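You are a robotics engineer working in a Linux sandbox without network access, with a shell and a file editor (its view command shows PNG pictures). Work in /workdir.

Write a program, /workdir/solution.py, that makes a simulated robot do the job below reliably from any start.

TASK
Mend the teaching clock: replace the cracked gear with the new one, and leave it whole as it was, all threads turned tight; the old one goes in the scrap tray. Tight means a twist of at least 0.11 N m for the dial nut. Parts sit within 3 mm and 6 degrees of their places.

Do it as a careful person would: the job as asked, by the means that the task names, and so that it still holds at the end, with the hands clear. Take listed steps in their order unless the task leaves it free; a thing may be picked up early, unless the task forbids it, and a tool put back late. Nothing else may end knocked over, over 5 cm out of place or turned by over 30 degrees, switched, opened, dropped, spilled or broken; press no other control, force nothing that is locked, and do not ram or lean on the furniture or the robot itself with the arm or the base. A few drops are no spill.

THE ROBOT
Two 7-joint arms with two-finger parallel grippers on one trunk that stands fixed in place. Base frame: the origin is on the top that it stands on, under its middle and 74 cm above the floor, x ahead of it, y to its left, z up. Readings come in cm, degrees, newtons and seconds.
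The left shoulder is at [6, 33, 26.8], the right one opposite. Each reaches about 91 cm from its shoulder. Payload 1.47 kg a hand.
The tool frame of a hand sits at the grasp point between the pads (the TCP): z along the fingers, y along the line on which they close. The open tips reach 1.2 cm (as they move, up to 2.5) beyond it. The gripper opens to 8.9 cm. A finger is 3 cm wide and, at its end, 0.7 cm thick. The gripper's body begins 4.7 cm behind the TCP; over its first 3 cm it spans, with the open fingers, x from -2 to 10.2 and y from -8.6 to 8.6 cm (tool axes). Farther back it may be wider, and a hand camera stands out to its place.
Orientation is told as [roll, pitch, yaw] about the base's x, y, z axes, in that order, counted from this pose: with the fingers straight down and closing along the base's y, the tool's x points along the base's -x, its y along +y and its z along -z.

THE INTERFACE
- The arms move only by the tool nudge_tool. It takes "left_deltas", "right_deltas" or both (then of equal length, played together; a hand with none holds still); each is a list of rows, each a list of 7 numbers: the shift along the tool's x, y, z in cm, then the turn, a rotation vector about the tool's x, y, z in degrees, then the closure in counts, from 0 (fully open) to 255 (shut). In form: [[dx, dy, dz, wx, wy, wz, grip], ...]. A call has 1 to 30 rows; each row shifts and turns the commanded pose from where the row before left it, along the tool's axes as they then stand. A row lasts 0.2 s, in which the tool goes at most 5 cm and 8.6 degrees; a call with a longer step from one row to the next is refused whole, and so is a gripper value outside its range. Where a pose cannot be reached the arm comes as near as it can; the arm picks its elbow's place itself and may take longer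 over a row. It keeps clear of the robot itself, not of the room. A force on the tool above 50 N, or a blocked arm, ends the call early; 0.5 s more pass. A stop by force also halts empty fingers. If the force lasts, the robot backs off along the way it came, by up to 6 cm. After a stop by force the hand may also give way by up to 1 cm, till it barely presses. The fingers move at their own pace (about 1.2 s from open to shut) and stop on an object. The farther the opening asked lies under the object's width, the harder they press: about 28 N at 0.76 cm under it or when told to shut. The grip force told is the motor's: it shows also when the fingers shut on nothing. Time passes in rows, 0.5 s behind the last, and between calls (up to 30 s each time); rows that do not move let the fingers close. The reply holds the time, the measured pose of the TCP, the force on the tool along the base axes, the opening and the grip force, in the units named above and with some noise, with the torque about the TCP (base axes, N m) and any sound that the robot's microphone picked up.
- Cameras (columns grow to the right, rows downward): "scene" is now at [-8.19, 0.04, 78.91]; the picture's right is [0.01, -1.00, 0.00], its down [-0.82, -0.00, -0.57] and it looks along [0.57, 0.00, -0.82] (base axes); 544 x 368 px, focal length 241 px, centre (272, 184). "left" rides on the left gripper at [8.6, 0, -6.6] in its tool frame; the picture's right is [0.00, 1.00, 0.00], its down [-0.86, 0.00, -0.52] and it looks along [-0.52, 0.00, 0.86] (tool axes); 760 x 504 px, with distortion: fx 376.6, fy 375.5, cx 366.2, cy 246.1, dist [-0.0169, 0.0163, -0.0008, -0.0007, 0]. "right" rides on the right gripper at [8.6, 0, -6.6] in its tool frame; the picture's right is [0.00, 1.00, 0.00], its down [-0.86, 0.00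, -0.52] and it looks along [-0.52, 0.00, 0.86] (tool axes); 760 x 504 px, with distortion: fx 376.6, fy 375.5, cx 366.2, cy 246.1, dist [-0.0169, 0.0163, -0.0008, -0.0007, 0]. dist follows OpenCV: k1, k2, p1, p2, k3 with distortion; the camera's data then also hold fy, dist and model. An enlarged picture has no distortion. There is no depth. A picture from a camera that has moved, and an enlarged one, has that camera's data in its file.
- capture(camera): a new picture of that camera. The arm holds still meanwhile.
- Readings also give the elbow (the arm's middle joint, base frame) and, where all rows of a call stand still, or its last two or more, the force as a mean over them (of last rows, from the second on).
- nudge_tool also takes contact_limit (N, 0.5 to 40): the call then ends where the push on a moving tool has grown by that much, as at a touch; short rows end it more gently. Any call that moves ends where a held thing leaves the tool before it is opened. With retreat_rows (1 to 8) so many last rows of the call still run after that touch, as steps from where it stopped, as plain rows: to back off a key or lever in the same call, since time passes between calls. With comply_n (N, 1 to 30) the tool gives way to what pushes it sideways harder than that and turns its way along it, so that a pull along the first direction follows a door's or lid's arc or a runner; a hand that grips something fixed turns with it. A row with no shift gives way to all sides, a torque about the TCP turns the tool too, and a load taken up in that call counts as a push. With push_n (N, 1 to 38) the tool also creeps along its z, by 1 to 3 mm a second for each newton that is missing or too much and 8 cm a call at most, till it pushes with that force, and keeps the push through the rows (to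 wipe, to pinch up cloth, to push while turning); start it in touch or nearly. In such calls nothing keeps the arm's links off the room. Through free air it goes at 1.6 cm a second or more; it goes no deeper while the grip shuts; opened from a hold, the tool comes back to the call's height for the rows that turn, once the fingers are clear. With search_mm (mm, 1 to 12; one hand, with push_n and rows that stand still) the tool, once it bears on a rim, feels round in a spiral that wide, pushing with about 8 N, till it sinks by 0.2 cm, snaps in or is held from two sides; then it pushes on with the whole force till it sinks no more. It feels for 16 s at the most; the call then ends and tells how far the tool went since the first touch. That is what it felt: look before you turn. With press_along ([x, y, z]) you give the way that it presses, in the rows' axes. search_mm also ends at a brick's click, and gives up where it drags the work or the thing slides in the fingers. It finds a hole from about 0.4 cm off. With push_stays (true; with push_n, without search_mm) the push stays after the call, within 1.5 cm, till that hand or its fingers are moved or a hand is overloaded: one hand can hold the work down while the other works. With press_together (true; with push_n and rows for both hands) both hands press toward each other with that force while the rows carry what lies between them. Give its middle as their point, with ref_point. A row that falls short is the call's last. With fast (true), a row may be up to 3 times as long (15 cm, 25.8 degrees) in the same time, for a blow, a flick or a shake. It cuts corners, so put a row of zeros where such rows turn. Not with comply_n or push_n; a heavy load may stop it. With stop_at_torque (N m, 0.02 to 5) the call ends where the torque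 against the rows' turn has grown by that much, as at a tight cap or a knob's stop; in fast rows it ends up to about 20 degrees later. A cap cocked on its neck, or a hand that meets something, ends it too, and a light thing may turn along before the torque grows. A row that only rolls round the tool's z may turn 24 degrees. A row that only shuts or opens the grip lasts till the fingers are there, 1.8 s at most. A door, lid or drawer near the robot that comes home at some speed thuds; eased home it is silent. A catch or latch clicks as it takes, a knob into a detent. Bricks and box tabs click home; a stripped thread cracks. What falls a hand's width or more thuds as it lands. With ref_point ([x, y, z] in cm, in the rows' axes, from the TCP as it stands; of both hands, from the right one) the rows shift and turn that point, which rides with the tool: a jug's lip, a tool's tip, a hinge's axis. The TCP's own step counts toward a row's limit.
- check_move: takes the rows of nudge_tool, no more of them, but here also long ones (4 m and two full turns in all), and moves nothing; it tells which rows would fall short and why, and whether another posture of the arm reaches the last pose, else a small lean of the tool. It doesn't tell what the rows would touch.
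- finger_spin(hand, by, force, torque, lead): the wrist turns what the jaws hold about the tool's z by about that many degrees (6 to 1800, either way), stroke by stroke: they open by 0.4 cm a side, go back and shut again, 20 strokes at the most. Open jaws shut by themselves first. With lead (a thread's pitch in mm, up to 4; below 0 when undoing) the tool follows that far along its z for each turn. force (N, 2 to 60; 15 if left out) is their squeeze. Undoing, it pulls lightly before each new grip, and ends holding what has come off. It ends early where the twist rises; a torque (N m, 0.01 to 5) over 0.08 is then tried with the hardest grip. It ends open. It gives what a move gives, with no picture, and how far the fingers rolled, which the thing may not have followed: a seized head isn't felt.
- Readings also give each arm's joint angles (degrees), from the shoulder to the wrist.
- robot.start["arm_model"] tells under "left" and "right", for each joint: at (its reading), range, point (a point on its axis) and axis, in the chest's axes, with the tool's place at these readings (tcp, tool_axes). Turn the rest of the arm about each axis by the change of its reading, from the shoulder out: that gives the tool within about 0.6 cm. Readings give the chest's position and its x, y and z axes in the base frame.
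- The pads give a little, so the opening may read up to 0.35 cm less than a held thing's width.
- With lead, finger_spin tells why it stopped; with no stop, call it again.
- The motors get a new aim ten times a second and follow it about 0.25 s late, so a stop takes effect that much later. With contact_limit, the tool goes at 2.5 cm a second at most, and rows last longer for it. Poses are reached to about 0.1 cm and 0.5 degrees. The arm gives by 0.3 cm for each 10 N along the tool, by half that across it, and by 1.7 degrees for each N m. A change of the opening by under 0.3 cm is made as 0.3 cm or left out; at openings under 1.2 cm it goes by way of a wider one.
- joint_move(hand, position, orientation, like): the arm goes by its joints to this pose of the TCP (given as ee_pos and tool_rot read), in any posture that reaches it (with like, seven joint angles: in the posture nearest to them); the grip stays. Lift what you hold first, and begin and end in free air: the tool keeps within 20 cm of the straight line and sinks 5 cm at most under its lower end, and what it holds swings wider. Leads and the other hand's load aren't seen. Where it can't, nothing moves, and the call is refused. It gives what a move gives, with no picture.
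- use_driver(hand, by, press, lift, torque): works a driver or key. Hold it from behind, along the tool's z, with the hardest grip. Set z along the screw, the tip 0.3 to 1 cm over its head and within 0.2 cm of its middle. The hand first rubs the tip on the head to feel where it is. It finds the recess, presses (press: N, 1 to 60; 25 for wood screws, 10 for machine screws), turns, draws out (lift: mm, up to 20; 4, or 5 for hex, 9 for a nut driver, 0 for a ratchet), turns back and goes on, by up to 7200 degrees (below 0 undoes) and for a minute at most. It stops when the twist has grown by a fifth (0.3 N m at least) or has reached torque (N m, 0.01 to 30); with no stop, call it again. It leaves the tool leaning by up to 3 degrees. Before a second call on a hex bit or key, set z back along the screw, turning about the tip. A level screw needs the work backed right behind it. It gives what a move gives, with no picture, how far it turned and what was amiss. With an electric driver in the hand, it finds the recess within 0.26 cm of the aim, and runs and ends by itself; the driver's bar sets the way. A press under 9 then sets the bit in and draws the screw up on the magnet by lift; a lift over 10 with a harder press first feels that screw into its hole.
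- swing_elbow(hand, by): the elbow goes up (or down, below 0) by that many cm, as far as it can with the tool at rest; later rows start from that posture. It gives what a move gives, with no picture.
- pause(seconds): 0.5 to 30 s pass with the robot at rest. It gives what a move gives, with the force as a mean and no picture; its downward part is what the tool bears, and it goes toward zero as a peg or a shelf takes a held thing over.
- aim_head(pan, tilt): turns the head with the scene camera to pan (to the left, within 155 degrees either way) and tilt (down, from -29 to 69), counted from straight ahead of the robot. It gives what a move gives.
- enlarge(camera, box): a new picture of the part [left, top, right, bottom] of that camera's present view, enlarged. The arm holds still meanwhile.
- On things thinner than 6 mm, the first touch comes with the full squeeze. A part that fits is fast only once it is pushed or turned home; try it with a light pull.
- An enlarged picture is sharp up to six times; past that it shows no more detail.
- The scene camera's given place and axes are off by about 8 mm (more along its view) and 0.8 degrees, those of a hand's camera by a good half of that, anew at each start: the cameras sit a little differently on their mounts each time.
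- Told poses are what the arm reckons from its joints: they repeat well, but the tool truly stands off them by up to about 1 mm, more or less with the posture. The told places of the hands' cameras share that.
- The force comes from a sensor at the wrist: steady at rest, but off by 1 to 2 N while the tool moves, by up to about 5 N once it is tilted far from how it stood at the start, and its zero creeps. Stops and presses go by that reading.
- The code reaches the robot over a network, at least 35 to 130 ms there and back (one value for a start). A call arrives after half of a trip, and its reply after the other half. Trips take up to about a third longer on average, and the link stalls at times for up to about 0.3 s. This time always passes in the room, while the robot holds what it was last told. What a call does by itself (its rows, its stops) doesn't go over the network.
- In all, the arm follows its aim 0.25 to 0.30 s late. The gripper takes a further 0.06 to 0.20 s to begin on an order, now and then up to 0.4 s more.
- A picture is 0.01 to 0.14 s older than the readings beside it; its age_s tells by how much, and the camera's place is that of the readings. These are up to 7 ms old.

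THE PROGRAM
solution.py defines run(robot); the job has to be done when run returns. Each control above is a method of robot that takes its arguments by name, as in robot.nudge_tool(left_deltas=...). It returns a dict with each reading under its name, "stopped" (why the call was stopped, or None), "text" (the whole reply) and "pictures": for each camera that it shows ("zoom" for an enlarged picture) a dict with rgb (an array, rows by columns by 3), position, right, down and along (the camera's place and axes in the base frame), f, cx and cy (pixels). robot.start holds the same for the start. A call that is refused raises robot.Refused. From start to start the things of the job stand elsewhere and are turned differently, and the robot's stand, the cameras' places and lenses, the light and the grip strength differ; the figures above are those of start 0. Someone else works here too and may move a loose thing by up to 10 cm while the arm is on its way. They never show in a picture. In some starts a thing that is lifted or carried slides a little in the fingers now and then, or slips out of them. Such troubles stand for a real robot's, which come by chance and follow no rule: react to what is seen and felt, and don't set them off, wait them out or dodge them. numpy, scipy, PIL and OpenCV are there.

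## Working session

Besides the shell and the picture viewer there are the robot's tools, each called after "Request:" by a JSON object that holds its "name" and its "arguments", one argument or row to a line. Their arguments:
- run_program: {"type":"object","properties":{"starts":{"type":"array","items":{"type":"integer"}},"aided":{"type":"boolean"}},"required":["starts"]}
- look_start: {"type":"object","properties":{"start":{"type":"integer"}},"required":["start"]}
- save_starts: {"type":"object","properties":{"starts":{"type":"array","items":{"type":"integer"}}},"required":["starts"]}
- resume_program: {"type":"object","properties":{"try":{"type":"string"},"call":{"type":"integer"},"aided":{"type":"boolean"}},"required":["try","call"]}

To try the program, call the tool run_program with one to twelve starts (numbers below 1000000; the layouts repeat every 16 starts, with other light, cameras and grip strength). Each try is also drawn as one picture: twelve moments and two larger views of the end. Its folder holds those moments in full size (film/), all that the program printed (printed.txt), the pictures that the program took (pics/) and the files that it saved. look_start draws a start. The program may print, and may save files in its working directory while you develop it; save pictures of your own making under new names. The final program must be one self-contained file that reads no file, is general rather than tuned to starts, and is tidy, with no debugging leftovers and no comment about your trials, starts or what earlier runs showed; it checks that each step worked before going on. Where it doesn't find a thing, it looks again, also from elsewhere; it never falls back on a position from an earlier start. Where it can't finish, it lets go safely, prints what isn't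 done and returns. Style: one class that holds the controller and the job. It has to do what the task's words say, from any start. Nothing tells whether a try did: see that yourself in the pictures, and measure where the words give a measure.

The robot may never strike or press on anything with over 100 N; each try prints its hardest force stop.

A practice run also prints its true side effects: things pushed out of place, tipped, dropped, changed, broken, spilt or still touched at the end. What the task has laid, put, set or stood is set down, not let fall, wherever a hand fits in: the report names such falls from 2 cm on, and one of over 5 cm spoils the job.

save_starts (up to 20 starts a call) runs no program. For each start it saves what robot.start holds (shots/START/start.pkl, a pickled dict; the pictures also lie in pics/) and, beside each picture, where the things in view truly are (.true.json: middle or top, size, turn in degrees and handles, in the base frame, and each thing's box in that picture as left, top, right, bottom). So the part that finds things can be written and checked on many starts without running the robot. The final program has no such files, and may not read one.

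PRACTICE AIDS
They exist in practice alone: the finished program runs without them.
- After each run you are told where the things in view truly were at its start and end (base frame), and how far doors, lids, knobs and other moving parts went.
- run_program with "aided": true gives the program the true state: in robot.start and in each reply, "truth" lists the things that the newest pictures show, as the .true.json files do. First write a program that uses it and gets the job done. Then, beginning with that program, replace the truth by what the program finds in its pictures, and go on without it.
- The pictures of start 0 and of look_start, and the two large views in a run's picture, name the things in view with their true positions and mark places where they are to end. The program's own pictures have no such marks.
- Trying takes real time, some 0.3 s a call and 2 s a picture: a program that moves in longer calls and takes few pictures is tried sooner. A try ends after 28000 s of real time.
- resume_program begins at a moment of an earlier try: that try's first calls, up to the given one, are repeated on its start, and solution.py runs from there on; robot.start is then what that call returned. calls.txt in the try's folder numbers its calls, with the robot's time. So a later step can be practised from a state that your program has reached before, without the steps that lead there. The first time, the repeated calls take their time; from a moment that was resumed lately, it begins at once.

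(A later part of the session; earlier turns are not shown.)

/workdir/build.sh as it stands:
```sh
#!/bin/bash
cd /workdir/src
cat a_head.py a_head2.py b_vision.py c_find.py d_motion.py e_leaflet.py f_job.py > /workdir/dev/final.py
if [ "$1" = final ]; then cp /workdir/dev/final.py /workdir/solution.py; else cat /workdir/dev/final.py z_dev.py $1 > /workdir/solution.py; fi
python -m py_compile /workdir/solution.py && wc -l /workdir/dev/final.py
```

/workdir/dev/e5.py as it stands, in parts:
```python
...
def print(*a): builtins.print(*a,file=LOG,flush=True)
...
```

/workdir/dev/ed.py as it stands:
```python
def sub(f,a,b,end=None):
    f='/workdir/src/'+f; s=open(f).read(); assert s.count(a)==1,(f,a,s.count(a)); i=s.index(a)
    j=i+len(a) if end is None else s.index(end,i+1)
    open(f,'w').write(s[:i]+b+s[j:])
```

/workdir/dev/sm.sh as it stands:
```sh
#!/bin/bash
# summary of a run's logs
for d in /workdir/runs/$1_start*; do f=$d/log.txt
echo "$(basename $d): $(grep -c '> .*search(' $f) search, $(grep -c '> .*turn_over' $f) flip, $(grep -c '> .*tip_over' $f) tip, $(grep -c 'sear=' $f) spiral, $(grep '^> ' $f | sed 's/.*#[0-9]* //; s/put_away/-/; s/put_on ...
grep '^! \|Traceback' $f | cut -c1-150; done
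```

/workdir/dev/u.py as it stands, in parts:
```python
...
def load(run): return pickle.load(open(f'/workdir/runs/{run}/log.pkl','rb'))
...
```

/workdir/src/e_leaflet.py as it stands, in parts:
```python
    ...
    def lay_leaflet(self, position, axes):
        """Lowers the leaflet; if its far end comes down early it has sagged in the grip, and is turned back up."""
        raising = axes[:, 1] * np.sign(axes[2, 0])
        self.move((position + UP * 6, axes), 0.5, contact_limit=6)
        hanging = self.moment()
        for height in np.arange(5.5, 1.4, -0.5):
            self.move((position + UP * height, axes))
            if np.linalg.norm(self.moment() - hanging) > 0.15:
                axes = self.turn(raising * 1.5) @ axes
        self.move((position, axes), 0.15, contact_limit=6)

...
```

```bash
cd /workdir; for n in 73 121 123; do grep "^ *SAG\|^ *MOM\|^ *LEFT\|^ *LEAF" runs/037_start$n/log.txt | tr -s ' ' | tr '\n' ';' | sed 's/MOM//g' | cut -c1-700; echo; done; cd dev; python - <<'E'
from u import *
for r in ('036_start123','037_start123','035_start107'):
    L=load(r); last=None
    for i,l in enumerate(L[:12]):
        t={t['name']:t.get('yaw') for t in (l['truth'] or []) if 'hand' in t['name']}
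        if t and t!=last: print(r,i,l['call'],t); last=t
E
```

```text
 LEAF jaws [76.4, 14.5, 10.1] -174.0 91 [-0.6, 20.8]; LEAF grip [76.2, 14.6, 10.2] -174.0 91 [-0.1, 20.5]; SAG 0;  21.3 [0. 0.34 0. ];  20.9 [0. 0.31 0.02];  20.3 [-0.01 0.41 -0.07];  19.8 [0. 0.35 0.01];  19.4 [0. 0.34 0.01];  18.8 [ 0. 0.33 -0.01];  18.3 [0.01 0.35 0.05];  17.9 [0. 0.32 0.02];  17.4 [0.01 0.31 0.01];  16.8 [0.01 0.34 0.01]; LEAF laid [76.0, 14.5, 10.1] -174.0 91 [-0.6, 20.8]; LEFT [-0.3 0.3 0.4][-0.09 -0.03 0.15]; LEAF jaws [76.0, 14.5, 10.1] -174.0 91 [-0.6, 20.8];

 LEAF jaws [76.4, 14.5, 10.1] -174.0 91 [-0.6, 20.8]; LEAF grip [76.5, 14.1, 10.4] -173.0 91 [-0.5, 21.3]; SAG 8;  28.3 [-0.02 0.62 0.01];  21.7 [-0.02 0.59 -0.03];  21.7 [-0.02 0.62 0. ];  20.8 [-0.02 0.65 -0.02];  20.3 [-0.02 0.62 0.02];  19.8 [-0.02 0.62 0. ];  19.8 [-0.02 0.6 0.04];  18.9 [ 0.25 -0.14 0.22];  18.2 [ 0.13 -0.38 -0.17];  17.8 [ 0.13 -0.5 -0.26]; LEAF laid [76.0, 12.5, 11.0] -178.0 90 [-0.1, 22.0]; LEFT [-0.2 -3.6 -0.3][-0.1 -0.03 0.8 ]; LEAF jaws [76.9, 11.0, 9.1] -173.0 96 [-2.6, 20.9];

 LEAF jaws [43.8, -10.8, 10.0] 45.0 91 [-0.5, 20.6]; LEAF grip [43.8, -10.8, 10.1] 45.0 91 [-0.4, 20.6]; SAG 8;  20.5 [-0.61 0.41 0.2 ];  19.9 [-0.65 0.42 0.25];  19.5 [-0.61 0.41 0.19];  18.9 [-0.64 0.42 0.23];  18.5 [-0.65 0.4 0.21];  17.9 [-0.66 0.41 0.22];  17.5 [-0.65 0.42 0.22];  16.9 [-0.42 -0.01 -0.03];  16.5 [-0.31 0.02 0.31];  15.9 [-0.29 0.07 0.4 ]; LEAF laid [42.4, -10.1, 10.3] 49.0 91 [0.4, 20.1]; LEFT [-0.3 3.9 -0.3][-0.02 0.03 0.72]; LEAF jaws [42.0, -10.0, 9.5] 50.0 94 [-1.0, 20.0];

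036_start123 10 38 {'hour hand': 34.0, 'minute hand': 112.0}
035_start107 10 38 {'hour hand': 34.0, 'minute hand': 111.0}
```

```bash
cd /workdir/src; export PYTHONPATH=$PYTHONPATH:../dev; python - <<'E'
from ed import sub
sub('e_leaflet.py','raising * 1.5','raising * 2')
E
cd ..; ./build.sh; cat > dev/br.sh <<'E'
#!/bin/bash
# brief log: br.sh run from-pattern nlines
awk -v pat="$2" -v n="$3" '$0~pat{p=1} p{print; c++} c>=n{exit}' /workdir/runs/$1/log.txt | grep -v "follow_dial\|^ *\. .*[0-9]  *$" | sed 's/ q[lr][-0-9,]*//; s/the force on the tool changed.*/force/' | cut -c1-170
E
chmod +x dev/br.sh; dev/br.sh 036_start123 'put_on.hour' 175; echo; grep -n "search(" runs/036_start94/log.txt
```

```text
1767 /workdir/dev/final.py
> t=334 #206 put_on(hour hand)
 > t=334 #206 approach(hour hand,<0.00 0.00 3.82|0.0 0.0 0.0>)
  = look_for(hour hand,v38,<21.60 2.33 0.82|-0.3 -0.4 -0.2>,(0.60,0.60,0.04,2)) (<21.60 2.33 0.82|-0.3 -0.4 -0.2>,0.00)
  > t=341 #210 locate(hour hand)
   > t=341 #210 search(hour hand)
    = any_pose(hour hand,((v40,v41,v),(v42,v43,v),(v44,v45,v))) (<22.35 -7.60 0.80|0.0 0.0 4.3>,0.98)
   = search <22.35 -7.60 0.80|0.0 0.0 4.3>
  = look_for(hour hand,v46,<22.35 -7.60 0.80|0.0 0.0 4.3>,(0.60,0.60,0.04,2)) (<22.36 -7.61 0.83|0.2 0.7 4.6>,0.99)
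 = approach grasp(r0 w2.2 (0, 0, 0.75) c28 o3.6 hold[-0.43  0.    3.74][-175.  -19.  -16.])
 > t=368 #225 close_on(hour hand,grasp(r0 w2.2 (0, 0, 0.75) c28 o3.6 hold[-0.43  0.    3.74][-175.  -19.  -16.]))
 = close_on True
 > t=372 #228 lift()
  . #230 t=374.6 n3  <21.48 -7.49 7.04|-179.8 -19.1 -10.3> roll 56 F[-0.5, -0.7, 0.1] Mz 0.04 op 0.00 STOP the held thing left the tool; the comm 
 ! lift Slipped('a part slipped out of the fingers')
! put_on Slipped('a part slipped out of the fingers')
> t=375 #230 note_loss()
> t=376 #231 put_on(hour hand)
 > t=376 #231 approach(hour hand,<0.00 0.00 3.82|0.0 0.0 0.0>)
  > t=376 #231 locate(hour hand)
   > t=376 #231 search(hour hand)
    = any_pose(hour hand,((v48,v49,v),(v50,v51,v),(v52,v53,v))) (<22.24 -7.58 0.80|0.0 0.0 6.4>,0.97)
   = search <22.24 -7.58 0.80|0.0 0.0 6.4>
  = look_for(hour hand,v54,<22.24 -7.58 0.80|0.0 0.0 6.4>,(0.60,0.60,0.04,2)) (<22.25 -7.59 0.83|0.4 0.5 6.7>,0.98)
 = approach grasp(r0 w2.2 (0, 0, 0.75) c28 o3.6 hold[-0.43  0.    3.74][-175.  -19.  -16.])
 > t=402 #246 close_on(hour hand,grasp(r0 w2.2 (0, 0, 0.75) c28 o3.6 hold[-0.43  0.    3.74][-175.  -19.  -16.]))
 = close_on True
 > t=407 #249 lift()
 > t=410 #251 slide_on(hour hand)
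  . #252 t=412.0 n8  <-0.79 0.29 13.16|179.9 -20.1 -15.0> roll 70 F[-0.6, -0.9, 0.5] Mz 0.04 op 0.00 STOP the held thing left the tool; the comm 
 ! slide_on Slipped('a part slipped out of the fingers')
! put_on Slipped('a part slipped out of the fingers')
> t=412 #252 note_loss()
> t=414 #253 put_on(hour hand)
 > t=414 #253 approach(hour hand,<0.00 0.00 3.82|0.0 0.0 0.0>)
  > t=414 #253 locate(hour hand)
   > t=414 #253 search(hour hand)
    = any_pose(hour hand,((v56,v57,v),(v58,v59,v))) (<3.48 -1.03 3.42|2.1 10.1 5.6>,0.96)
   = search <3.48 -1.03 3.42|2.1 10.1 5.6>
  = look_for(hour hand,v61,<3.48 -1.03 3.42|2.1 10.1 5.6>,(0.60,0.60,0.04,2)) (<3.47 -1.03 3.41|2.1 7.3 5.2>,0.95)
 = approach grasp(r0 w2.2 (0, 0, 0.75) c0 o3.6 hold[0.  0.  3.3][180.   0.   0.])
 > t=437 #266 close_on(hour hand,grasp(r0 w2.2 (0, 0, 0.75) c0 o3.6 hold[0.  0.  3.3][180.   0.   0.]))
 = close_on True
 > t=441 #269 lift()
 > t=444 #271 slide_on(hour hand)
  > t=445 #272 line_up(arr)
   = check_hold() (v62,True) hold [ 0.06 -0.07  3.2 ] [ 0.5 -2.3  1.5] at <0.11 0.06 10.02|0.2 2.1 -1.2>
   = check_hold() (v64,True) hold [ 0.08 -0.04  3.24] [ 0.5 -2.7  1.6] at <0.06 0.13 8.49|0.3 0.6 0.0>
  = line_up True
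  . #282 t=456.4 n2 cont=4 <-0.24 -0.05 7.10|179.3 -2.7 1.6> roll 86 F[-1.2, -0.1, 0.6] Mz 0.02 op 2.21 STOP force
 = slide_on True
 > t=459 #284 check_clock()
  = look_for(new gear,v66,<-0.00 -4.20 2.80|0.0 0.0 0.0>,(0.04,0.04,0.40,1.50)) (<0.00 -4.25 2.90|2.7 -2.6 1.1>,0.98)
  = look_for(hour hand,v66,<0.00 0.00 3.82|0.0 0.0 0.0>,(0.04,0.04,0.40,1.50)) (<-0.06 -0.01 3.82|-0.3 -1.3 -0.1>,0.95)
 = check_clock None misfits set()
 > t=459 #285 true_up(hour hand)
> t=459 #285 put_on(minute hand)
 > t=459 #285 approach(minute hand,<0.00 0.00 5.98|0.0 0.0 90.0>)
  = look_for(minute hand,v67,<16.19 1.56 0.81|0.1 0.4 90.0>,(0.60,0.60,0.04,2)) (<16.19 1.54 0.82|-0.2 0.4 89.9>,0.86)
 = approach grasp(r0 w2.2 (0, 0, 0.25) c4 o3.6 hold[0.  0.  2.8][180.   0. 180.])
 > t=466 #289 close_on(minute hand,grasp(r0 w2.2 (0, 0, 0.25) c4 o3.6 hold[0.  0.  2.8][180.   0. 180.]))
 = close_on True
 > t=471 #292 lift()
 > t=474 #294 slide_on(minute hand)
  > t=475 #295 line_up(arr)
   = check_hold() (v68,True) hold [-0.05  0.04  2.83] [ -0.   -2.1 179.8] at <0.00 0.04 10.47|-0.9 -0.0 90.7>
   = check_hold() (v70,True) hold [-0.05  0.02  2.86] [  0.2  -0.6 179.7] at <0.08 0.01 8.57|0.8 0.3 90.3>
  = line_up True
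  . #307 t=484.3 n18 cont=4 <0.04 -0.07 10.81|179.6 0.0 -90.5> roll -7 F[-1.0, -0.4, 0.2] Mz 0.02 op 2.21 STOP force
  > t=485 #308 line_up(arr)
   = check_hold() (v72,True) hold [-0.04  0.02  2.83] [1.000e-01 5.000e-01 1.796e+02] at <-0.02 -0.02 8.50|0.7 0.0 89.9>
  = line_up True
  . #311 t=488.9 n18 cont=4 <0.05 -0.03 9.82|179.6 0.0 -90.5> roll -7 F[-0.8, -0.5, 0.5] Mz 0.01 op 2.21 STOP force
  . #312 t=492.0 n3 push=7sear=3 <0.05 0.07 8.70|-179.8 -0.4 -90.5> roll -7 F[-0.7, -0.5, 1.6] Mz 0.02 op 2.21 STOP it sank and bears again, or is held fr 
 = slide_on True
 > t=496 #315 check_clock()
  = look_for(new gear,v74,<0.00 -4.20 2.80|0.0 0.0 0.0>,(0.04,0.04,0.40,1.50)) (<0.02 -4.21 2.70|-0.7 0.1 -0.7>,0.99)
  = look_for(hour hand,v74,<0.00 0.00 3.82|0.0 0.0 -0.0>,(0.04,0.04,0.40,1.50)) (<-0.02 0.02 3.80|-3.1 0.9 -0.4>,0.91)
  = look_for(minute hand,v74,<0.00 0.00 5.98|0.0 4.0 90.0>,(0.04,0.04,0.40,1.50)) (<-0.00 0.00 5.97|0.5 5.1 88.9>,0.77)
 = check_clock None misfits set()
 > t=496 #316 true_up(minute hand)
> t=496 #316 put_on(dial nut)
 > t=496 #316 approach(dial nut,<0.00 0.00 7.20|0.0 0.0 0.0>)
  = look_for(dial nut,v75,<-15.92 -3.18 0.83|0.6 0.9 50.8>,(0.60,0.60,0.04,2)) (<-15.91 -3.13 0.86|0.6 0.7 50.8>,0.95)
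 = approach grasp(r0 w2.7 (0, 0, 0.25) c0 o4.1 hold[0.  0.  2.8][-180.    0. -150.])
 > t=503 #320 close_on(dial nut,grasp(r0 w2.7 (0, 0, 0.25) c0 o4.1 hold[0.  0.  2.8][-180.    0. -150.]))
 = close_on True
 > t=507 #322 lift()
 > t=509 #324 screw_on()
  > t=514 #325 line_up(arr)
   = check_hold() (v76,True) hold [ 0.09 -0.04  2.8 ] [   3.1   -0.7 -150. ] at <-0.04 0.07 10.36|0.9 -2.0 -148.9>

287:   > t=304 #208 search(minute hand)
```

Request:
{"name": "run_program", "arguments": {
  "starts": [116,117,118,119,120,122,124,125,126,127,128,129],
  "aided": true
}}

```text
start 116: the program ran to its end; ended at 472 s after 337 calls; force stops 0; side effects: none; picture: runs/038_start116/film.png
truly, at the start (base frame, cm): teaching clock dial middle [51.9, -20.4, 4.5], turned 4.0 degrees; new gear middle [70.8, -26.1, 1.9], turned 4.0 degrees; hour hand middle [53.3, -20.3, 4.9], turned 4.0 degrees; minute hand middle [51.6, -16.3, 6.3], turned 94.0 degrees; dial nut middle [51.9, -20.4, 7.8], turned 4.0 degrees; cracked gear middle [52.2, -24.6, 3.9], turned 4.0 degrees; scrap tray top [27.4, -14.0, 1.2], turned 4.0 degrees; leaflet middle [37.6, 9.7, 13.3], turned -3.0 degrees; clock lesson board middle [51.9, -20.4, 0.9], turned 4.0 degrees; scrap tray middle [27.4, -14.0, 1.9], turned 4.0 degrees
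truly, at the end (base frame, cm): teaching clock dial middle [51.9, -20.4, 4.5], turned 4.0 degrees; new gear middle [52.2, -24.6, 3.9], turned 3.0 degrees; hour hand middle [53.3, -20.3, 4.9], turned 4.0 degrees; minute hand middle [51.6, -16.4, 6.3], turned 93.0 degrees; dial nut middle [51.9, -20.4, 7.8], turned -137.0 degrees; cracked gear middle [27.5, -14.3, 2.3], turned 5.0 degrees; scrap tray top [27.4, -14.1, 1.2], turned 4.0 degrees; clock lesson board middle [51.9, -20.4, 0.9], turned 4.0 degrees; scrap tray middle [27.4, -14.1, 1.9], turned 4.0 degrees; leaflet middle [37.6, 9.7, 13.3], turned -3.0 degrees
The clock is mended; the nut took 0.20 N m.

start 117: the program ran to its end; ended at 430 s after 294 calls; force stops 0; side effects: none; picture: runs/038_start117/film.png
truly, at the start (base frame, cm): teaching clock dial middle [58.8, -21.3, 4.5], turned 6.0 degrees; new gear middle [78.0, -26.2, 1.9], turned 6.0 degrees; hour hand middle [60.3, -21.1, 4.9], turned 6.0 degrees; minute hand middle [58.4, -17.2, 6.3], turned 96.0 degrees; dial nut middle [58.8, -21.3, 7.8], turned 6.0 degrees; cracked gear middle [59.3, -25.4, 3.9], turned 6.0 degrees; scrap tray top [34.1, -16.0, 1.2], turned 6.0 degrees; leaflet middle [37.8, 13.2, 13.3], turned -11.0 degrees; scrap tray middle [34.1, -16.0, 1.9], turned 6.0 degrees; clock lesson board middle [58.8, -21.3, 0.9], turned 6.0 degrees
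truly, at the end (base frame, cm): teaching clock dial middle [58.9, -21.2, 4.5], turned 6.0 degrees; new gear middle [59.4, -25.4, 3.9], turned 3.0 degrees; hour hand middle [60.3, -21.1, 4.9], turned 5.0 degrees; minute hand middle [58.5, -17.2, 6.3], turned 95.0 degrees; dial nut middle [58.9, -21.2, 7.8], turned -107.0 degrees; cracked gear middle [33.9, -15.7, 2.3], turned 7.0 degrees; scrap tray top [34.1, -16.0, 1.2], turned 6.0 degrees; clock lesson board middle [58.9, -21.2, 0.9], turned 6.0 degrees; scrap tray middle [34.1, -16.0, 1.9], turned 6.0 degrees; leaflet middle [37.8, 13.2, 13.3], turned -11.0 degrees
The clock is mended; the nut took 0.19 N m.

start 118: the program ran to its end; ended at 492 s after 335 calls; force stops 0; side effects: none; picture: runs/038_start118/film.png
truly, at the start (base frame, cm): teaching clock dial middle [42.2, -10.2, 4.5], turned 44.0 degrees; new gear middle [60.4, -2.3, 1.9], turned 44.0 degrees; hour hand middle [43.3, -9.2, 4.9], turned 44.0 degrees; minute hand middle [39.4, -7.3, 6.3], turned 134.0 degrees; dial nut middle [42.2, -10.2, 7.8], turned 44.0 degrees; cracked gear middle [45.2, -13.2, 3.9], turned 44.0 degrees; scrap tray top [19.5, -21.2, 1.2], turned 44.0 degrees; leaflet middle [22.7, 19.6, 13.3], turned 62.0 degrees; clock lesson board middle [42.2, -10.2, 0.9], turned 44.0 degrees
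truly, at the end (base frame, cm): teaching clock dial middle [42.1, -10.2, 4.5], turned 44.0 degrees; new gear middle [45.1, -13.2, 3.9], turned 41.0 degrees; hour hand middle [43.1, -9.2, 4.9], turned 44.0 degrees; minute hand middle [39.4, -7.3, 6.3], turned 133.0 degrees; dial nut middle [42.1, -10.2, 7.8], turned -93.0 degrees; cracked gear middle [19.1, -21.3, 2.3], turned 45.0 degrees; scrap tray top [19.4, -21.2, 1.2], turned 44.0 degrees; clock lesson board middle [42.2, -10.2, 0.9], turned 44.0 degrees; scrap tray middle [19.4, -21.2, 1.9], turned 44.0 degrees; leaflet middle [22.7, 19.6, 13.3], turned 62.0 degrees
The clock is mended; the nut took 0.18 N m.

start 119: the program ran to its end; ended at 418 s after 284 calls; force stops 0; side effects: none; picture: runs/038_start119/film.png
truly, at the start (base frame, cm): teaching clock dial middle [49.1, -20.0, 4.5], turned 7.0 degrees; new gear middle [68.3, -24.9, 1.9], turned 7.0 degrees; hour hand middle [50.6, -19.9, 4.9], turned 7.0 degrees; minute hand middle [48.7, -16.0, 6.3], turned 97.0 degrees; dial nut middle [49.1, -20.0, 7.8], turned 7.0 degrees; cracked gear middle [49.6, -24.2, 3.9], turned 7.0 degrees; scrap tray top [24.4, -14.8, 1.2], turned 7.0 degrees; leaflet middle [35.2, 15.7, 13.3], turned -11.0 degrees; clock lesson board middle [49.1, -20.0, 0.9], turned 7.0 degrees; scrap tray middle [24.4, -14.8, 1.9], turned 7.0 degrees
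truly, at the end (base frame, cm): teaching clock dial middle [49.0, -20.0, 4.5], turned 7.0 degrees; new gear middle [49.4, -24.2, 3.9], turned -1.0 degrees; hour hand middle [50.4, -19.9, 4.9], turned 7.0 degrees; minute hand middle [48.5, -16.0, 6.3], turned 96.0 degrees; dial nut middle [49.0, -20.0, 7.8], turned -89.0 degrees; cracked gear middle [24.6, -15.1, 2.3], turned 6.0 degrees; scrap tray top [24.4, -14.8, 1.2], turned 7.0 degrees; clock lesson board middle [49.1, -20.0, 0.9], turned 7.0 degrees; scrap tray middle [24.4, -14.8, 1.9], turned 7.0 degrees; leaflet middle [35.2, 15.7, 13.3], turned -11.0 degrees
The clock is mended; the nut took 0.18 N m.

start 120: the program ran to its end; ended at 480 s after 314 calls; force stops 0; side effects: none; picture: runs/038_start120/film.png
truly, at the start (base frame, cm): teaching clock dial middle [44.9, 2.2, 4.5], turned 49.0 degrees; new gear middle [62.2, 11.7, 1.9], turned 49.0 degrees; hour hand middle [45.8, 3.3, 4.9], turned 49.0 degrees; minute hand middle [41.8, 4.8, 6.3], turned 139.0 degrees; dial nut middle [44.9, 2.2, 7.8], turned 49.0 degrees; cracked gear middle [48.1, -0.6, 3.9], turned 49.0 degrees; scrap tray top [23.2, -10.9, 1.2], turned 49.0 degrees; leaflet middle [28.6, 30.5, 13.3], turned 46.0 degrees; clock lesson board middle [44.9, 2.2, 0.9], turned 49.0 degrees; scrap tray middle [23.2, -10.9, 1.9], turned 49.0 degrees
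truly, at the end (base frame, cm): teaching clock dial middle [44.8, 2.2, 4.5], turned 49.0 degrees; new gear middle [48.0, -0.5, 3.9], turned 50.0 degrees; hour hand middle [45.8, 3.3, 4.9], turned 50.0 degrees; minute hand middle [41.8, 4.9, 6.3], turned 139.0 degrees; dial nut middle [44.8, 2.2, 7.8], turned 18.0 degrees; cracked gear middle [23.1, -10.6, 2.3], turned 51.0 degrees; scrap tray top [23.2, -10.8, 1.2], turned 49.0 degrees; clock lesson board middle [44.8, 2.2, 0.9], turned 49.0 degrees; scrap tray middle [23.2, -10.8, 1.9], turned 49.0 degrees; leaflet middle [28.6, 30.5, 13.3], turned 46.0 degrees
The clock is mended; the nut took 0.18 N m.

start 122: the program ran to its end; ended at 445 s after 302 calls; force stops 0; side effects: none; picture: runs/038_start122/film.png
truly, at the start (base frame, cm): teaching clock dial middle [50.2, -23.8, 4.5], turned -3.0 degrees; new gear middle [68.3, -31.9, 1.9], turned -3.0 degrees; hour hand middle [51.6, -23.9, 4.9], turned -3.0 degrees; minute hand middle [50.4, -19.8, 6.3], turned 87.0 degrees; dial nut middle [50.2, -23.8, 7.8], turned -3.0 degrees; cracked gear middle [50.0, -28.0, 3.9], turned -3.0 degrees; scrap tray top [26.7, -14.4, 1.2], turned -3.0 degrees; leaflet middle [26.5, 12.6, 13.3], turned 1.0 degrees; scrap tray middle [26.7, -14.4, 1.9], turned -3.0 degrees; clock lesson board middle [50.2, -23.8, 0.9], turned -3.0 degrees
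truly, at the end (base frame, cm): teaching clock dial middle [50.2, -23.7, 4.5], turned -3.0 degrees; new gear middle [50.0, -27.9, 3.9], turned -3.0 degrees; hour hand middle [51.7, -23.8, 4.9], turned -3.0 degrees; minute hand middle [50.5, -19.7, 6.3], turned 86.0 degrees; dial nut middle [50.2, -23.7, 7.8], turned -132.0 degrees; cracked gear middle [26.8, -14.3, 2.3], turned -3.0 degrees; scrap tray top [26.7, -14.4, 1.2], turned -3.0 degrees; clock lesson board middle [50.2, -23.8, 0.9], turned -3.0 degrees; scrap tray middle [26.7, -14.4, 1.9], turned -3.0 degrees
The clock is mended; the nut took 0.18 N m.

start 124: the program ran to its end; ended at 442 s after 294 calls; force stops 0; side effects: none; picture: runs/038_start124/film.png
truly, at the start (base frame, cm): teaching clock dial middle [36.9, 2.8, 4.5], turned 135.0 degrees; new gear middle [28.9, 20.9, 1.9], turned 135.0 degrees; hour hand middle [35.9, 3.8, 4.9], turned 135.0 degrees; minute hand middle [34.0, -0.1, 6.3], turned -135.0 degrees; dial nut middle [36.9, 2.8, 7.8], turned 135.0 degrees; cracked gear middle [39.9, 5.8, 3.9], turned 135.0 degrees; scrap tray top [48.1, -19.9, 1.2], turned 135.0 degrees; scrap tray middle [48.1, -19.9, 1.9], turned 135.0 degrees; leaflet middle [21.6, -24.4, 13.3], turned 136.0 degrees; clock lesson board middle [36.9, 2.8, 0.9], turned 135.0 degrees
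truly, at the end (base frame, cm): teaching clock dial middle [36.9, 2.8, 4.5], turned 135.0 degrees; new gear middle [39.9, 5.7, 3.9], turned 134.0 degrees; hour hand middle [36.0, 3.8, 4.9], turned 135.0 degrees; minute hand middle [34.1, -0.1, 6.3], turned -135.0 degrees; dial nut middle [36.9, 2.8, 7.8], turned 176.0 degrees; cracked gear middle [48.1, -20.0, 2.3], turned 134.0 degrees; scrap tray top [48.1, -19.9, 1.2], turned 135.0 degrees; clock lesson board middle [36.9, 2.8, 0.9], turned 135.0 degrees; leaflet middle [21.6, -24.4, 13.3], turned 136.0 degrees; scrap tray middle [48.1, -19.9, 1.9], turned 135.0 degrees
The clock is mended; the nut took 0.18 N m.

start 125: the program ran to its end; ended at 505 s after 337 calls; force stops 0; side effects: none; picture: runs/038_start125/film.png
truly, at the start (base frame, cm): teaching clock dial middle [57.3, -20.7, 4.5], turned 8.0 degrees; new gear middle [76.6, -25.2, 1.9], turned 8.0 degrees; hour hand middle [58.8, -20.5, 4.9], turned 8.0 degrees; minute hand middle [56.8, -16.7, 6.3], turned 98.0 degrees; dial nut middle [57.3, -20.7, 7.8], turned 8.0 degrees; cracked gear middle [57.9, -24.9, 3.9], turned 8.0 degrees; scrap tray top [32.5, -15.9, 1.2], turned 8.0 degrees; clock lesson board middle [57.3, -20.7, 0.9], turned 8.0 degrees; leaflet middle [33.2, 14.6, 13.3], turned -14.0 degrees; scrap tray middle [32.5, -15.9, 1.9], turned 8.0 degrees
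truly, at the end (base frame, cm): teaching clock dial middle [57.4, -20.7, 4.5], turned 8.0 degrees; new gear middle [58.0, -24.9, 3.9], turned 7.0 degrees; hour hand middle [58.8, -20.4, 4.9], turned 9.0 degrees; minute hand middle [56.9, -16.7, 6.3], turned 97.0 degrees; dial nut middle [57.4, -20.7, 7.8], turned -96.0 degrees; cracked gear middle [32.6, -15.8, 2.3], turned 9.0 degrees; scrap tray top [32.5, -15.9, 1.2], turned 8.0 degrees; clock lesson board middle [57.4, -20.7, 0.9], turned 8.0 degrees; scrap tray middle [32.5, -15.9, 1.9], turned 8.0 degrees; leaflet middle [33.2, 14.6, 13.3], turned -14.0 degrees
The clock is mended; the nut took 0.18 N m.

start 126: the program ran to its end; ended at 452 s after 294 calls; force stops 0; side effects: none; picture: runs/038_start126/film.png
truly, at the start (base frame, cm): teaching clock dial middle [55.1, 5.6, 4.5], turned 50.0 degrees; new gear middle [72.5, 15.2, 1.9], turned 50.0 degrees; hour hand middle [56.1, 6.7, 4.9], turned 50.0 degrees; minute hand middle [52.0, 8.2, 6.3], turned 140.0 degrees; dial nut middle [55.1, 5.6, 7.8], turned 50.0 degrees; cracked gear middle [58.3, 2.9, 3.9], turned 50.0 degrees; scrap tray top [33.5, -7.5, 1.2], turned 50.0 degrees; leaflet middle [21.6, 20.9, 13.3], turned 54.0 degrees; clock lesson board middle [55.1, 5.6, 0.9], turned 50.0 degrees; scrap tray middle [33.5, -7.5, 1.9], turned 50.0 degrees
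truly, at the end (base frame, cm): teaching clock dial middle [55.1, 5.6, 4.5], turned 50.0 degrees; new gear middle [58.4, 2.9, 3.9], turned 50.0 degrees; hour hand middle [56.1, 6.7, 4.9], turned 50.0 degrees; minute hand middle [52.0, 8.2, 6.3], turned 140.0 degrees; dial nut middle [55.1, 5.6, 7.8], turned 45.0 degrees; cracked gear middle [33.3, -7.5, 2.3], turned 50.0 degrees; scrap tray top [33.5, -7.5, 1.2], turned 50.0 degrees; clock lesson board middle [55.1, 5.6, 0.9], turned 50.0 degrees; scrap tray middle [33.5, -7.5, 1.9], turned 50.0 degrees; leaflet middle [21.6, 20.9, 13.3], turned 54.0 degrees
The clock is mended; the nut took 0.18 N m.

start 127: the program ran to its end; ended at 503 s after 336 calls; force stops 0; side effects: none; picture: runs/038_start127/film.png
truly, at the start (base frame, cm): teaching clock dial middle [55.6, 6.0, 4.5], turned 48.0 degrees; new gear middle [73.1, 15.2, 1.9], turned 48.0 degrees; hour hand middle [56.5, 7.1, 4.9], turned 48.0 degrees; minute hand middle [52.5, 8.7, 6.3], turned 138.0 degrees; dial nut middle [55.6, 6.0, 7.8], turned 48.0 degrees; cracked gear middle [58.7, 3.3, 3.9], turned 48.0 degrees; scrap tray top [33.6, -6.6, 1.2], turned 48.0 degrees; leaflet middle [20.6, 24.7, 13.3], turned 46.0 degrees; clock lesson board middle [55.6, 6.0, 0.9], turned 48.0 degrees; scrap tray middle [33.6, -6.6, 1.9], turned 48.0 degrees
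truly, at the end (base frame, cm): teaching clock dial middle [55.6, 6.0, 4.5], turned 48.0 degrees; new gear middle [58.7, 3.2, 3.9], turned 49.0 degrees; hour hand middle [56.5, 7.1, 4.9], turned 48.0 degrees; minute hand middle [52.6, 8.7, 6.3], turned 138.0 degrees; dial nut middle [55.6, 6.0, 7.8], turned 11.0 degrees; cracked gear middle [33.7, -6.5, 2.3], turned 49.0 degrees; scrap tray top [33.7, -6.6, 1.2], turned 48.0 degrees; clock lesson board middle [55.6, 6.0, 0.9], turned 48.0 degrees; scrap tray middle [33.7, -6.6, 1.9], turned 48.0 degrees; leaflet middle [20.6, 24.7, 13.3], turned 46.0 degrees
The clock is mended; the nut took 0.18 N m.

start 128: the program ran to its end; ended at 444 s after 287 calls; force stops 0; side effects: none; picture: runs/038_start128/film.png
truly, at the start (base frame, cm): teaching clock dial middle [46.6, -6.0, 4.5], turned 41.0 degrees; new gear middle [65.2, 0.8, 1.9], turned 41.0 degrees; hour hand middle [47.7, -5.1, 4.9], turned 41.0 degrees; minute hand middle [43.9, -2.9, 6.3], turned 131.0 degrees; dial nut middle [46.6, -6.0, 7.8], turned 41.0 degrees; cracked gear middle [49.3, -9.2, 3.9], turned 41.0 degrees; scrap tray top [23.2, -15.6, 1.2], turned 41.0 degrees; leaflet middle [21.7, 22.0, 13.3], turned 51.0 degrees; clock lesson board middle [46.6, -6.0, 0.9], turned 41.0 degrees
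truly, at the end (base frame, cm): teaching clock dial middle [46.6, -5.9, 4.5], turned 41.0 degrees; new gear middle [49.4, -9.1, 3.9], turned 42.0 degrees; hour hand middle [47.7, -5.0, 4.9], turned 41.0 degrees; minute hand middle [44.0, -2.8, 6.3], turned 130.0 degrees; dial nut middle [46.6, -5.9, 7.8], turned 23.0 degrees; cracked gear middle [23.0, -15.7, 2.3], turned 41.0 degrees; scrap tray top [23.2, -15.6, 1.2], turned 41.0 degrees; clock lesson board middle [46.6, -6.0, 0.9], turned 41.0 degrees; scrap tray middle [23.2, -15.6, 1.9], turned 41.0 degrees; leaflet middle [21.7, 22.0, 13.3], turned 51.0 degrees
The clock is mended; the nut took 0.18 N m.

start 129: the program ran to its end; ended at 435 s after 306 calls; force stops 0; side effects: none; picture: runs/038_start129/film.png
truly, at the start (base frame, cm): teaching clock dial middle [49.4, -5.8, 4.5], turned 91.0 degrees; new gear middle [56.0, 12.8, 1.9], turned 91.0 degrees; hour hand middle [49.3, -4.3, 4.9], turned 91.0 degrees; minute hand middle [45.3, -5.9, 6.3], turned -179.0 degrees; dial nut middle [49.4, -5.8, 7.8], turned 91.0 degrees; cracked gear middle [53.6, -5.7, 3.9], turned 91.0 degrees; scrap tray top [41.8, -29.9, 1.2], turned 91.0 degrees; scrap tray middle [41.8, -29.9, 1.9], turned 91.0 degrees; leaflet middle [20.8, 0.8, 13.3], turned 91.0 degrees; clock lesson board middle [49.4, -5.8, 0.9], turned 91.0 degrees
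truly, at the end (base frame, cm): teaching clock dial middle [49.4, -5.8, 4.5], turned 91.0 degrees; new gear middle [53.6, -5.7, 3.9], turned 96.0 degrees; hour hand middle [49.4, -4.3, 4.9], turned 91.0 degrees; minute hand middle [45.3, -6.0, 6.3], turned -177.0 degrees; dial nut middle [49.4, -5.8, 7.8], turned -62.0 degrees; cracked gear middle [41.5, -30.4, 2.3], turned 94.0 degrees; scrap tray top [41.8, -29.9, 1.2], turned 91.0 degrees; clock lesson board middle [49.4, -5.8, 0.9], turned 91.0 degrees; leaflet middle [20.8, 0.8, 13.3], turned 91.0 degrees; scrap tray middle [41.8, -29.9, 1.9], turned 91.0 degrees
The clock is mended; the nut took 0.18 N m.
```

```bash
cd /workdir; dev/sm.sh 038 | cut -c1-190; cd dev; python - <<'E'
from u import *
import os
for r in sorted(os.path.basename(os.path.dirname(p)) for p in glob.glob('/workdir/runs/03[68]_start*/log.pkl')):
    L=load(r); last=None; out=[]
    for i,l in enumerate(L):
        T={t['name']:t for t in (l['truth'] or []) if 'yaw' in t}
        if 'new gear' in T and 'teaching clock dial' in T and 'centre' in T['new gear']:
            g,d=T['new gear'],T['teaching clock dial']
            if np.hypot(*(np.array(g['centre'])-d['centre'])[:2])<5:
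                s=(round((g['yaw']-d['yaw']+180)%360-180),'seat' if g['centre'][2]<4.1 else 'held')
                if s!=last: out.append('%d %s(%s)'%(*s,(l['held'] or '-')[:3])); last=s
    print(r,out)
E
```

```text
038_start116: 0 search, 0 flip, 0 tip, 0 spiral, -nut -minute -hour -cracked +new +hour +minute +nut withdraw  twist 0.000 twist 0.200  wall 1895
038_start117: 0 search, 0 flip, 0 tip, 0 spiral, -nut -minute -hour -cracked +new +hour +minute +nut withdraw  twist 0.190  wall 1740
038_start118: 0 search, 0 flip, 0 tip, 0 spiral, -nut -minute -hour -cracked +new +hour +minute +nut withdraw  twist 0.020 twist 0.180  wall 2043
038_start119: 0 search, 0 flip, 0 tip, 0 spiral, -nut -minute -hour -cracked +new +hour +minute +nut withdraw  twist 0.180  wall 1596
038_start120: 1 search, 0 flip, 0 tip, 1 spiral, -nut -minute -hour -cracked +new +hour note_loss +hour +minute +nut withdraw  twist 0.180  wall 1854
! put_on Slipped('a part slipped out of the fingers')
038_start122: 1 search, 0 flip, 0 tip, 0 spiral, -nut -minute -hour -cracked +new +hour +minute +nut withdraw  twist 0.180  wall 1668
038_start124: 0 search, 0 flip, 0 tip, 0 spiral, -nut -minute -hour -cracked +new +hour +minute +nut withdraw  twist 0.180  wall 1692
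038_start125: 1 search, 0 flip, 0 tip, 1 spiral, -nut -minute -hour note_loss -hour note_loss -hour -cracked +new +hour +minute +nut withdraw  twist 0.180  wall 1866
! put_away Slipped('a part slipped out of the fingers')
! put_away Slipped('the hour hand has fallen back on its pin')
038_start126: 0 search, 0 flip, 0 tip, 1 spiral, -nut -minute -hour -cracked +new +hour +minute +nut withdraw  twist 0.180  wall 1720
038_start127: 2 search, 0 flip, 0 tip, 1 spiral, -nut -minute -hour -cracked +new +hour +minute note_loss +minute +nut withdraw  twist 0.180  wall 1870
! put_on Slipped('a part slipped out of the fingers')
038_start128: 0 search, 0 flip, 0 tip, 1 spiral, -nut -minute -hour -cracked +new +hour +minute +nut withdraw  twist 0.180  wall 1687
038_start129: 0 search, 0 flip, 0 tip, 2 spiral, -nut -minute -hour -cracked +new +hour +minute +nut withdraw  twist 0.180  wall 1727
036_start104 ['0 held(new)', '0 seat(-)']
036_start108 ['-1 held(new)', '2 seat(-)']
036_start109 ['-1 held(new)', '-1 seat(-)']
036_start110 ['4 held(new)', '5 seat(-)']
036_start111 ['1 held(new)', '1 seat(-)']
036_start112 ['0 held(new)', '5 seat(-)']
036_start113 ['0 held(new)', '5 seat(-)']
036_start114 ['0 held(new)', '-4 held(new)', '-4 seat(-)']
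036_start115 ['0 held(new)', '0 seat(-)']
036_start121 ['0 held(new)', '0 seat(-)']
036_start123 ['1 held(new)', '2 held(new)', '1 held(new)', '4 seat(-)']
036_start94 ['-1 held(new)', '2 seat(-)']
038_start116 ['-1 held(new)', '-1 seat(-)']
038_start117 ['-3 held(new)', '-3 seat(-)']
038_start118 ['0 held(new)', '-3 seat(-)']
038_start119 ['1 held(new)', '-8 seat(-)']
038_start120 ['1 held(new)', '1 seat(-)']
038_start122 ['0 held(new)', '0 seat(-)']
038_start124 ['-1 held(new)', '-1 seat(-)']
038_start125 ['-2 held(new)', '-1 held(new)', '-1 seat(-)']
038_start126 ['1 held(new)', '0 held(new)', '0 seat(-)']
038_start127 ['0 held(new)', '1 held(new)', '1 seat(-)']
038_start128 ['1 held(new)', '1 seat(-)']
038_start129 ['0 held(new)', '5 seat(-)']
```

```bash
cd /workdir; for r in 038_start119 038_start129 036_start112 036_start113 038_start118; do echo == $r; awk '/> .*slide_on\(new gear/{p=1} p&&/= line_up/{q=1} q{print} p&&/= slide_on/{exit}' runs/$r/log.txt | grep -v "follow_dial" | sed 's/ q[lr][-0-9,]*//; s/the force on the tool changed.*/force/; s/roll [-0-9]* //; s/ op 1.6.//' | cut -c1-130; done
```

```text
== 038_start119
  = line_up True
  . #160 t=230.8 n14 cont=4 <0.04 -4.10 6.19|-179.8 -1.6 -90.1> F[1.0, 0.7, -0.7] Mz 0.00 STOP force
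 = slide_on True
== 038_start129
  = line_up True
  . #159 t=221.3 n13 cont=4 <-0.21 -3.86 7.82|179.3 -10.6 -44.6> F[-0.4, -0.4, 0.8] Mz 0.00 op 1.55 STOP force
  . #160 t=222.0 n1  <-0.22 -3.85 8.24|179.4 -10.6 -44.6> F[-0.2, 0.1, 0.5] Mz -0.01 op 1.55  
  > t=222 #160 line_up(arr)
   = check_hold() (v30,True) hold [-0.21  0.02  3.56] [  5.  -10.3 -44.8] at <0.06 -4.21 4.71|0.4 0.3 0.2>
   . #163 t=223.1 n1  <-0.38 -3.80 8.20|179.2 -11.3 -45.0> F[-0.2, 0.1, 0.5] Mz -0.01 op 1.55  
   . #164 t=223.9 n1  <-0.26 -3.85 8.24|179.2 -11.3 -45.0> F[-0.2, 0.2, 0.3] Mz -0.01 op 1.55  
   . #165 t=224.6 n1  <-0.23 -3.86 8.12|179.3 -10.6 -44.6> F[0.1, 0.0, 0.3] Mz 0.00 op 1.55  
   . #166 t=225.4 n1  <-0.34 -3.71 8.16|179.6 -11.0 -45.1> F[-0.2, 0.0, 0.4] Mz 0.00 op 1.55  
   . #167 t=226.2 n1  <-0.26 -3.82 8.18|179.2 -11.3 -45.0> F[-0.2, 0.1, 0.4] Mz 0.00 op 1.55  
  = line_up True
  . #168 t=227.7 n14 cont=4 <-0.27 -3.83 7.81|179.2 -11.3 -45.0> F[-0.3, -0.1, 0.8] Mz 0.00 op 1.55 STOP force
  . #169 t=230.1 n3 push=7sear=3 <-0.28 -3.86 6.98|179.2 -11.7 -45.0> F[-0.2, 0.3, 1.1] Mz 0.00 op 1.55 STOP it sank and bears aga
  . #170 t=231.3 n6 cont=4 <-0.28 -3.86 6.97|179.2 -11.7 -45.0> F[-0.1, 0.0, 0.9] Mz 0.01 op 1.55 STOP force
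  . #171 t=232.0 n1  <-0.29 -3.86 7.05|179.1 -11.7 -42.1> F[0.2, 0.0, 0.5] Mz 0.00 op 1.55  
  . #172 t=233.3 n7 cont=4 <-0.31 -3.85 7.00|179.1 -11.8 -42.2> F[-0.1, 0.0, 0.9] Mz 0.00 op 1.55 STOP force
  . #173 t=234.2 n1  <-0.29 -3.84 7.10|179.1 -11.6 -48.0> F[0.0, 0.5, 0.5] Mz 0.00 op 1.55  
  . #174 t=235.2 n7 cont=4 <-0.24 -3.85 7.03|179.1 -11.6 -47.9> F[-0.1, -0.1, 1.0] Mz 0.01 op 1.55 STOP force
  . #175 t=236.0 n1  <-0.29 -3.86 7.12|179.1 -11.6 -39.9> F[0.1, 0.0, 0.7] Mz 0.00 op 1.55  
  . #176 t=237.2 n7 cont=4 <-0.30 -3.87 7.03|179.1 -11.7 -40.0> F[0.0, 0.0, 0.9] Mz 0.00 op 1.55 STOP force
  . #177 t=245.1 n3 push=7sear=3 <-0.36 -3.78 6.35|179.3 -11.8 -40.0> F[-0.2, -0.4, 1.3] Mz 0.01 op 1.55 STOP it sank and bears ag
  . #178 t=246.3 n3 cont=4 <-0.35 -3.79 6.35|179.3 -11.8 -40.0> F[-0.3, -0.1, 1.3] Mz 0.00 op 1.55 STOP force
 = slide_on True
== 036_start112
  = line_up True
  . #162 t=225.4 n14 cont=4 <-0.31 -3.92 8.19|179.8 -11.5 -45.1> F[-0.4, 0.0, -0.1] Mz 0.00 op 1.56 STOP force
  . #163 t=226.1 n1  <-0.29 -3.92 8.64|179.8 -11.5 -45.1> F[-0.3, -0.1, -0.1] Mz 0.00 op 1.56  
  > t=226 #163 line_up(arr)
   = check_hold() (v30,True) hold [-0.35  0.01  3.94] [  5.1 -11.6 -44.8] at <0.00 -4.25 4.71|0.6 0.6 -0.1>
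   . #166 t=227.2 n1  <-0.31 -3.85 8.60|179.5 -12.3 -44.7> F[-0.6, 0.0, -0.1] Mz 0.01 op 1.56  
  = line_up True
  . #167 t=228.7 n14 cont=4 <-0.30 -3.87 8.21|179.5 -12.2 -44.7> F[-0.8, 0.1, 0.1] Mz 0.01 op 1.56 STOP force
  . #168 t=231.1 n3 push=7sear=3 <-0.35 -3.91 7.39|-179.8 -12.4 -44.9> F[-0.8, -0.5, 0.4] Mz 0.01 op 1.56 STOP it sank and bears a
  . #169 t=232.3 n7 cont=4 <-0.35 -3.91 7.39|-179.9 -12.4 -44.8> F[-0.8, -0.4, 0.5] Mz 0.01 op 1.56 STOP force
  . #170 t=233.1 n1  <-0.37 -3.92 7.40|-179.9 -12.5 -41.9> F[0.1, -0.4, -1.9] Mz 0.01 op 1.56  
  . #171 t=234.4 n7 cont=4 <-0.37 -3.92 7.40|-179.9 -12.5 -41.9> F[-0.5, 0.0, 0.1] Mz 0.02 op 1.56 STOP force
  . #172 t=235.1 n1  <-0.32 -3.90 7.49|-179.8 -12.5 -48.0> F[0.2, -0.4, 0.0] Mz 0.01 op 1.56  
  . #173 t=236.4 n7 cont=4 <-0.32 -3.90 7.35|-179.8 -12.5 -47.9> F[-0.4, 0.0, 0.2] Mz 0.01 op 1.56 STOP force
  . #174 t=237.2 n1  <-0.34 -3.95 7.49|-179.9 -12.5 -39.8> F[-0.6, -0.8, 0.1] Mz 0.02 op 1.56  
  . #175 t=238.3 n7 cont=4 <-0.36 -3.94 7.39|-179.9 -12.6 -39.9> F[-0.7, -0.4, 0.6] Mz 0.01 op 1.56 STOP force
  . #176 t=244.0 n3 push=7sear=3 <-0.42 -3.85 6.77|-179.4 -12.4 -40.1> F[-0.5, -0.3, 0.5] Mz 0.02 op 1.56 STOP it sank and bears a
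  . #177 t=245.2 n3 cont=4 <-0.43 -3.87 6.77|-179.4 -12.4 -40.1> F[-0.6, -0.3, 0.6] Mz 0.02 op 1.56 STOP force
 = slide_on True
== 036_start113
  = line_up True
  . #159 t=236.5 n14 cont=4 <-0.30 -3.88 7.78|179.7 -11.4 -45.1> F[-0.6, 0.1, -0.4] Mz -0.02 op 1.56 STOP force
  . #160 t=237.4 n1  <-0.29 -3.91 8.26|179.7 -11.5 -45.1> F[-0.5, 0.2, -0.5] Mz -0.03 op 1.56  
  > t=237 #160 line_up(arr)
   = check_hold() (v30,True) hold [-0.29  0.03  3.6 ] [  4.8 -11.2 -44.8] at <-0.02 -4.25 4.68|0.2 0.3 -0.2>
   . #163 t=238.7 n1  <-0.32 -3.77 8.21|180.0 -11.8 -45.2> F[-0.2, 0.2, -0.4] Mz -0.01 op 1.56  
   . #164 t=239.6 n1  <-0.34 -3.90 8.23|180.0 -11.8 -45.2> F[-0.6, 0.0, -0.3] Mz -0.02 op 1.56  
   . #165 t=240.5 n1  <-0.21 -3.93 8.33|179.7 -11.5 -44.6> F[-0.6, 0.4, -0.5] Mz -0.03 op 1.56  
   . #166 t=241.4 n1  <-0.32 -3.77 8.22|179.6 -12.2 -45.1> F[-0.5, 0.3, -0.4] Mz -0.02 op 1.56  
   . #167 t=242.3 n1  <-0.29 -3.87 8.19|180.0 -11.8 -45.2> F[-0.3, 0.8, -0.3] Mz -0.02 op 1.56  
  = line_up True
  . #168 t=243.8 n14 cont=4 <-0.25 -3.89 7.86|180.0 -11.8 -45.2> F[-0.4, -0.1, -0.4] Mz -0.02 op 1.56 STOP force
  . #169 t=248.5 n3 push=7sear=3 <-0.27 -3.88 7.08|179.8 -11.4 -44.8> F[0.0, 0.0, 0.7] Mz -0.02 op 1.56 STOP it sank and bears aga
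  . #170 t=249.7 n7 cont=4 <-0.27 -3.88 7.09|179.8 -11.4 -44.8> F[-0.2, 0.3, 0.3] Mz -0.02 op 1.56 STOP force
  . #171 t=250.6 n1  <-0.26 -3.90 7.19|179.8 -11.4 -41.8> F[-0.3, 0.6, -0.2] Mz -0.04 op 1.56  
  . #172 t=251.8 n7 cont=4 <-0.26 -3.89 7.12|179.8 -11.4 -41.8> F[-0.4, 0.3, 0.3] Mz -0.02 op 1.56 STOP force
  . #173 t=252.6 n1  <-0.23 -3.88 7.18|179.8 -11.4 -47.8> F[-0.3, 0.7, -0.4] Mz -0.02 op 1.56  
  . #174 t=253.9 n7 cont=4 <-0.24 -3.90 7.12|179.8 -11.4 -47.8> F[-0.4, 0.6, 0.2] Mz -0.03 op 1.56 STOP force
  . #175 t=254.8 n1  <-0.26 -3.90 7.20|179.8 -11.5 -39.8> F[-0.3, 0.4, -0.2] Mz -0.03 op 1.56  
  . #176 t=256.1 n7 cont=4 <-0.28 -3.91 7.10|179.8 -11.5 -39.9> F[-0.6, 0.3, 0.2] Mz -0.03 op 1.56 STOP force
  . #177 t=266.8 n3 push=7sear=3 <-0.37 -3.87 6.35|180.0 -11.2 -39.6> F[-0.5, 0.3, 0.5] Mz -0.01 op 1.56 STOP it sank and bears ag
  . #178 t=268.0 n2 cont=4 <-0.38 -3.91 6.35|180.0 -11.2 -39.7> F[-0.6, 0.3, 0.2] Mz -0.01 op 1.56 STOP force
 = slide_on True
== 038_start118
  = line_up True
  . #160 t=232.5 n14 cont=4 <0.02 -4.09 7.16|179.6 -0.7 -44.9> F[-0.7, 0.0, 0.4] Mz 0.00 op 1.55 STOP force
  . #161 t=233.7 n9 cont=4 <0.00 -4.09 7.14|179.6 -0.7 -44.9> F[-0.5, 0.1, 0.2] Mz 0.00 op 1.55 STOP force
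  . #162 t=234.5 n1  <0.02 -4.13 7.22|179.6 -0.7 -42.0> F[-0.7, -0.3, -0.1] Mz 0.00 op 1.55  
  . #163 t=235.7 n9 cont=4 <0.02 -4.13 7.16|179.6 -0.7 -42.1> F[-0.8, -0.2, 0.6] Mz 0.00 op 1.55 STOP force
  . #164 t=236.5 n1  <0.02 -4.08 7.24|179.6 -0.7 -47.9> F[-0.5, -0.1, 0.0] Mz 0.00 op 1.55  
  . #165 t=238.9 n9 cont=4 <0.02 -4.10 6.21|179.6 -0.7 -47.9> F[-0.8, -0.4, 0.6] Mz -0.01 op 1.55 STOP force
 = slide_on True
```

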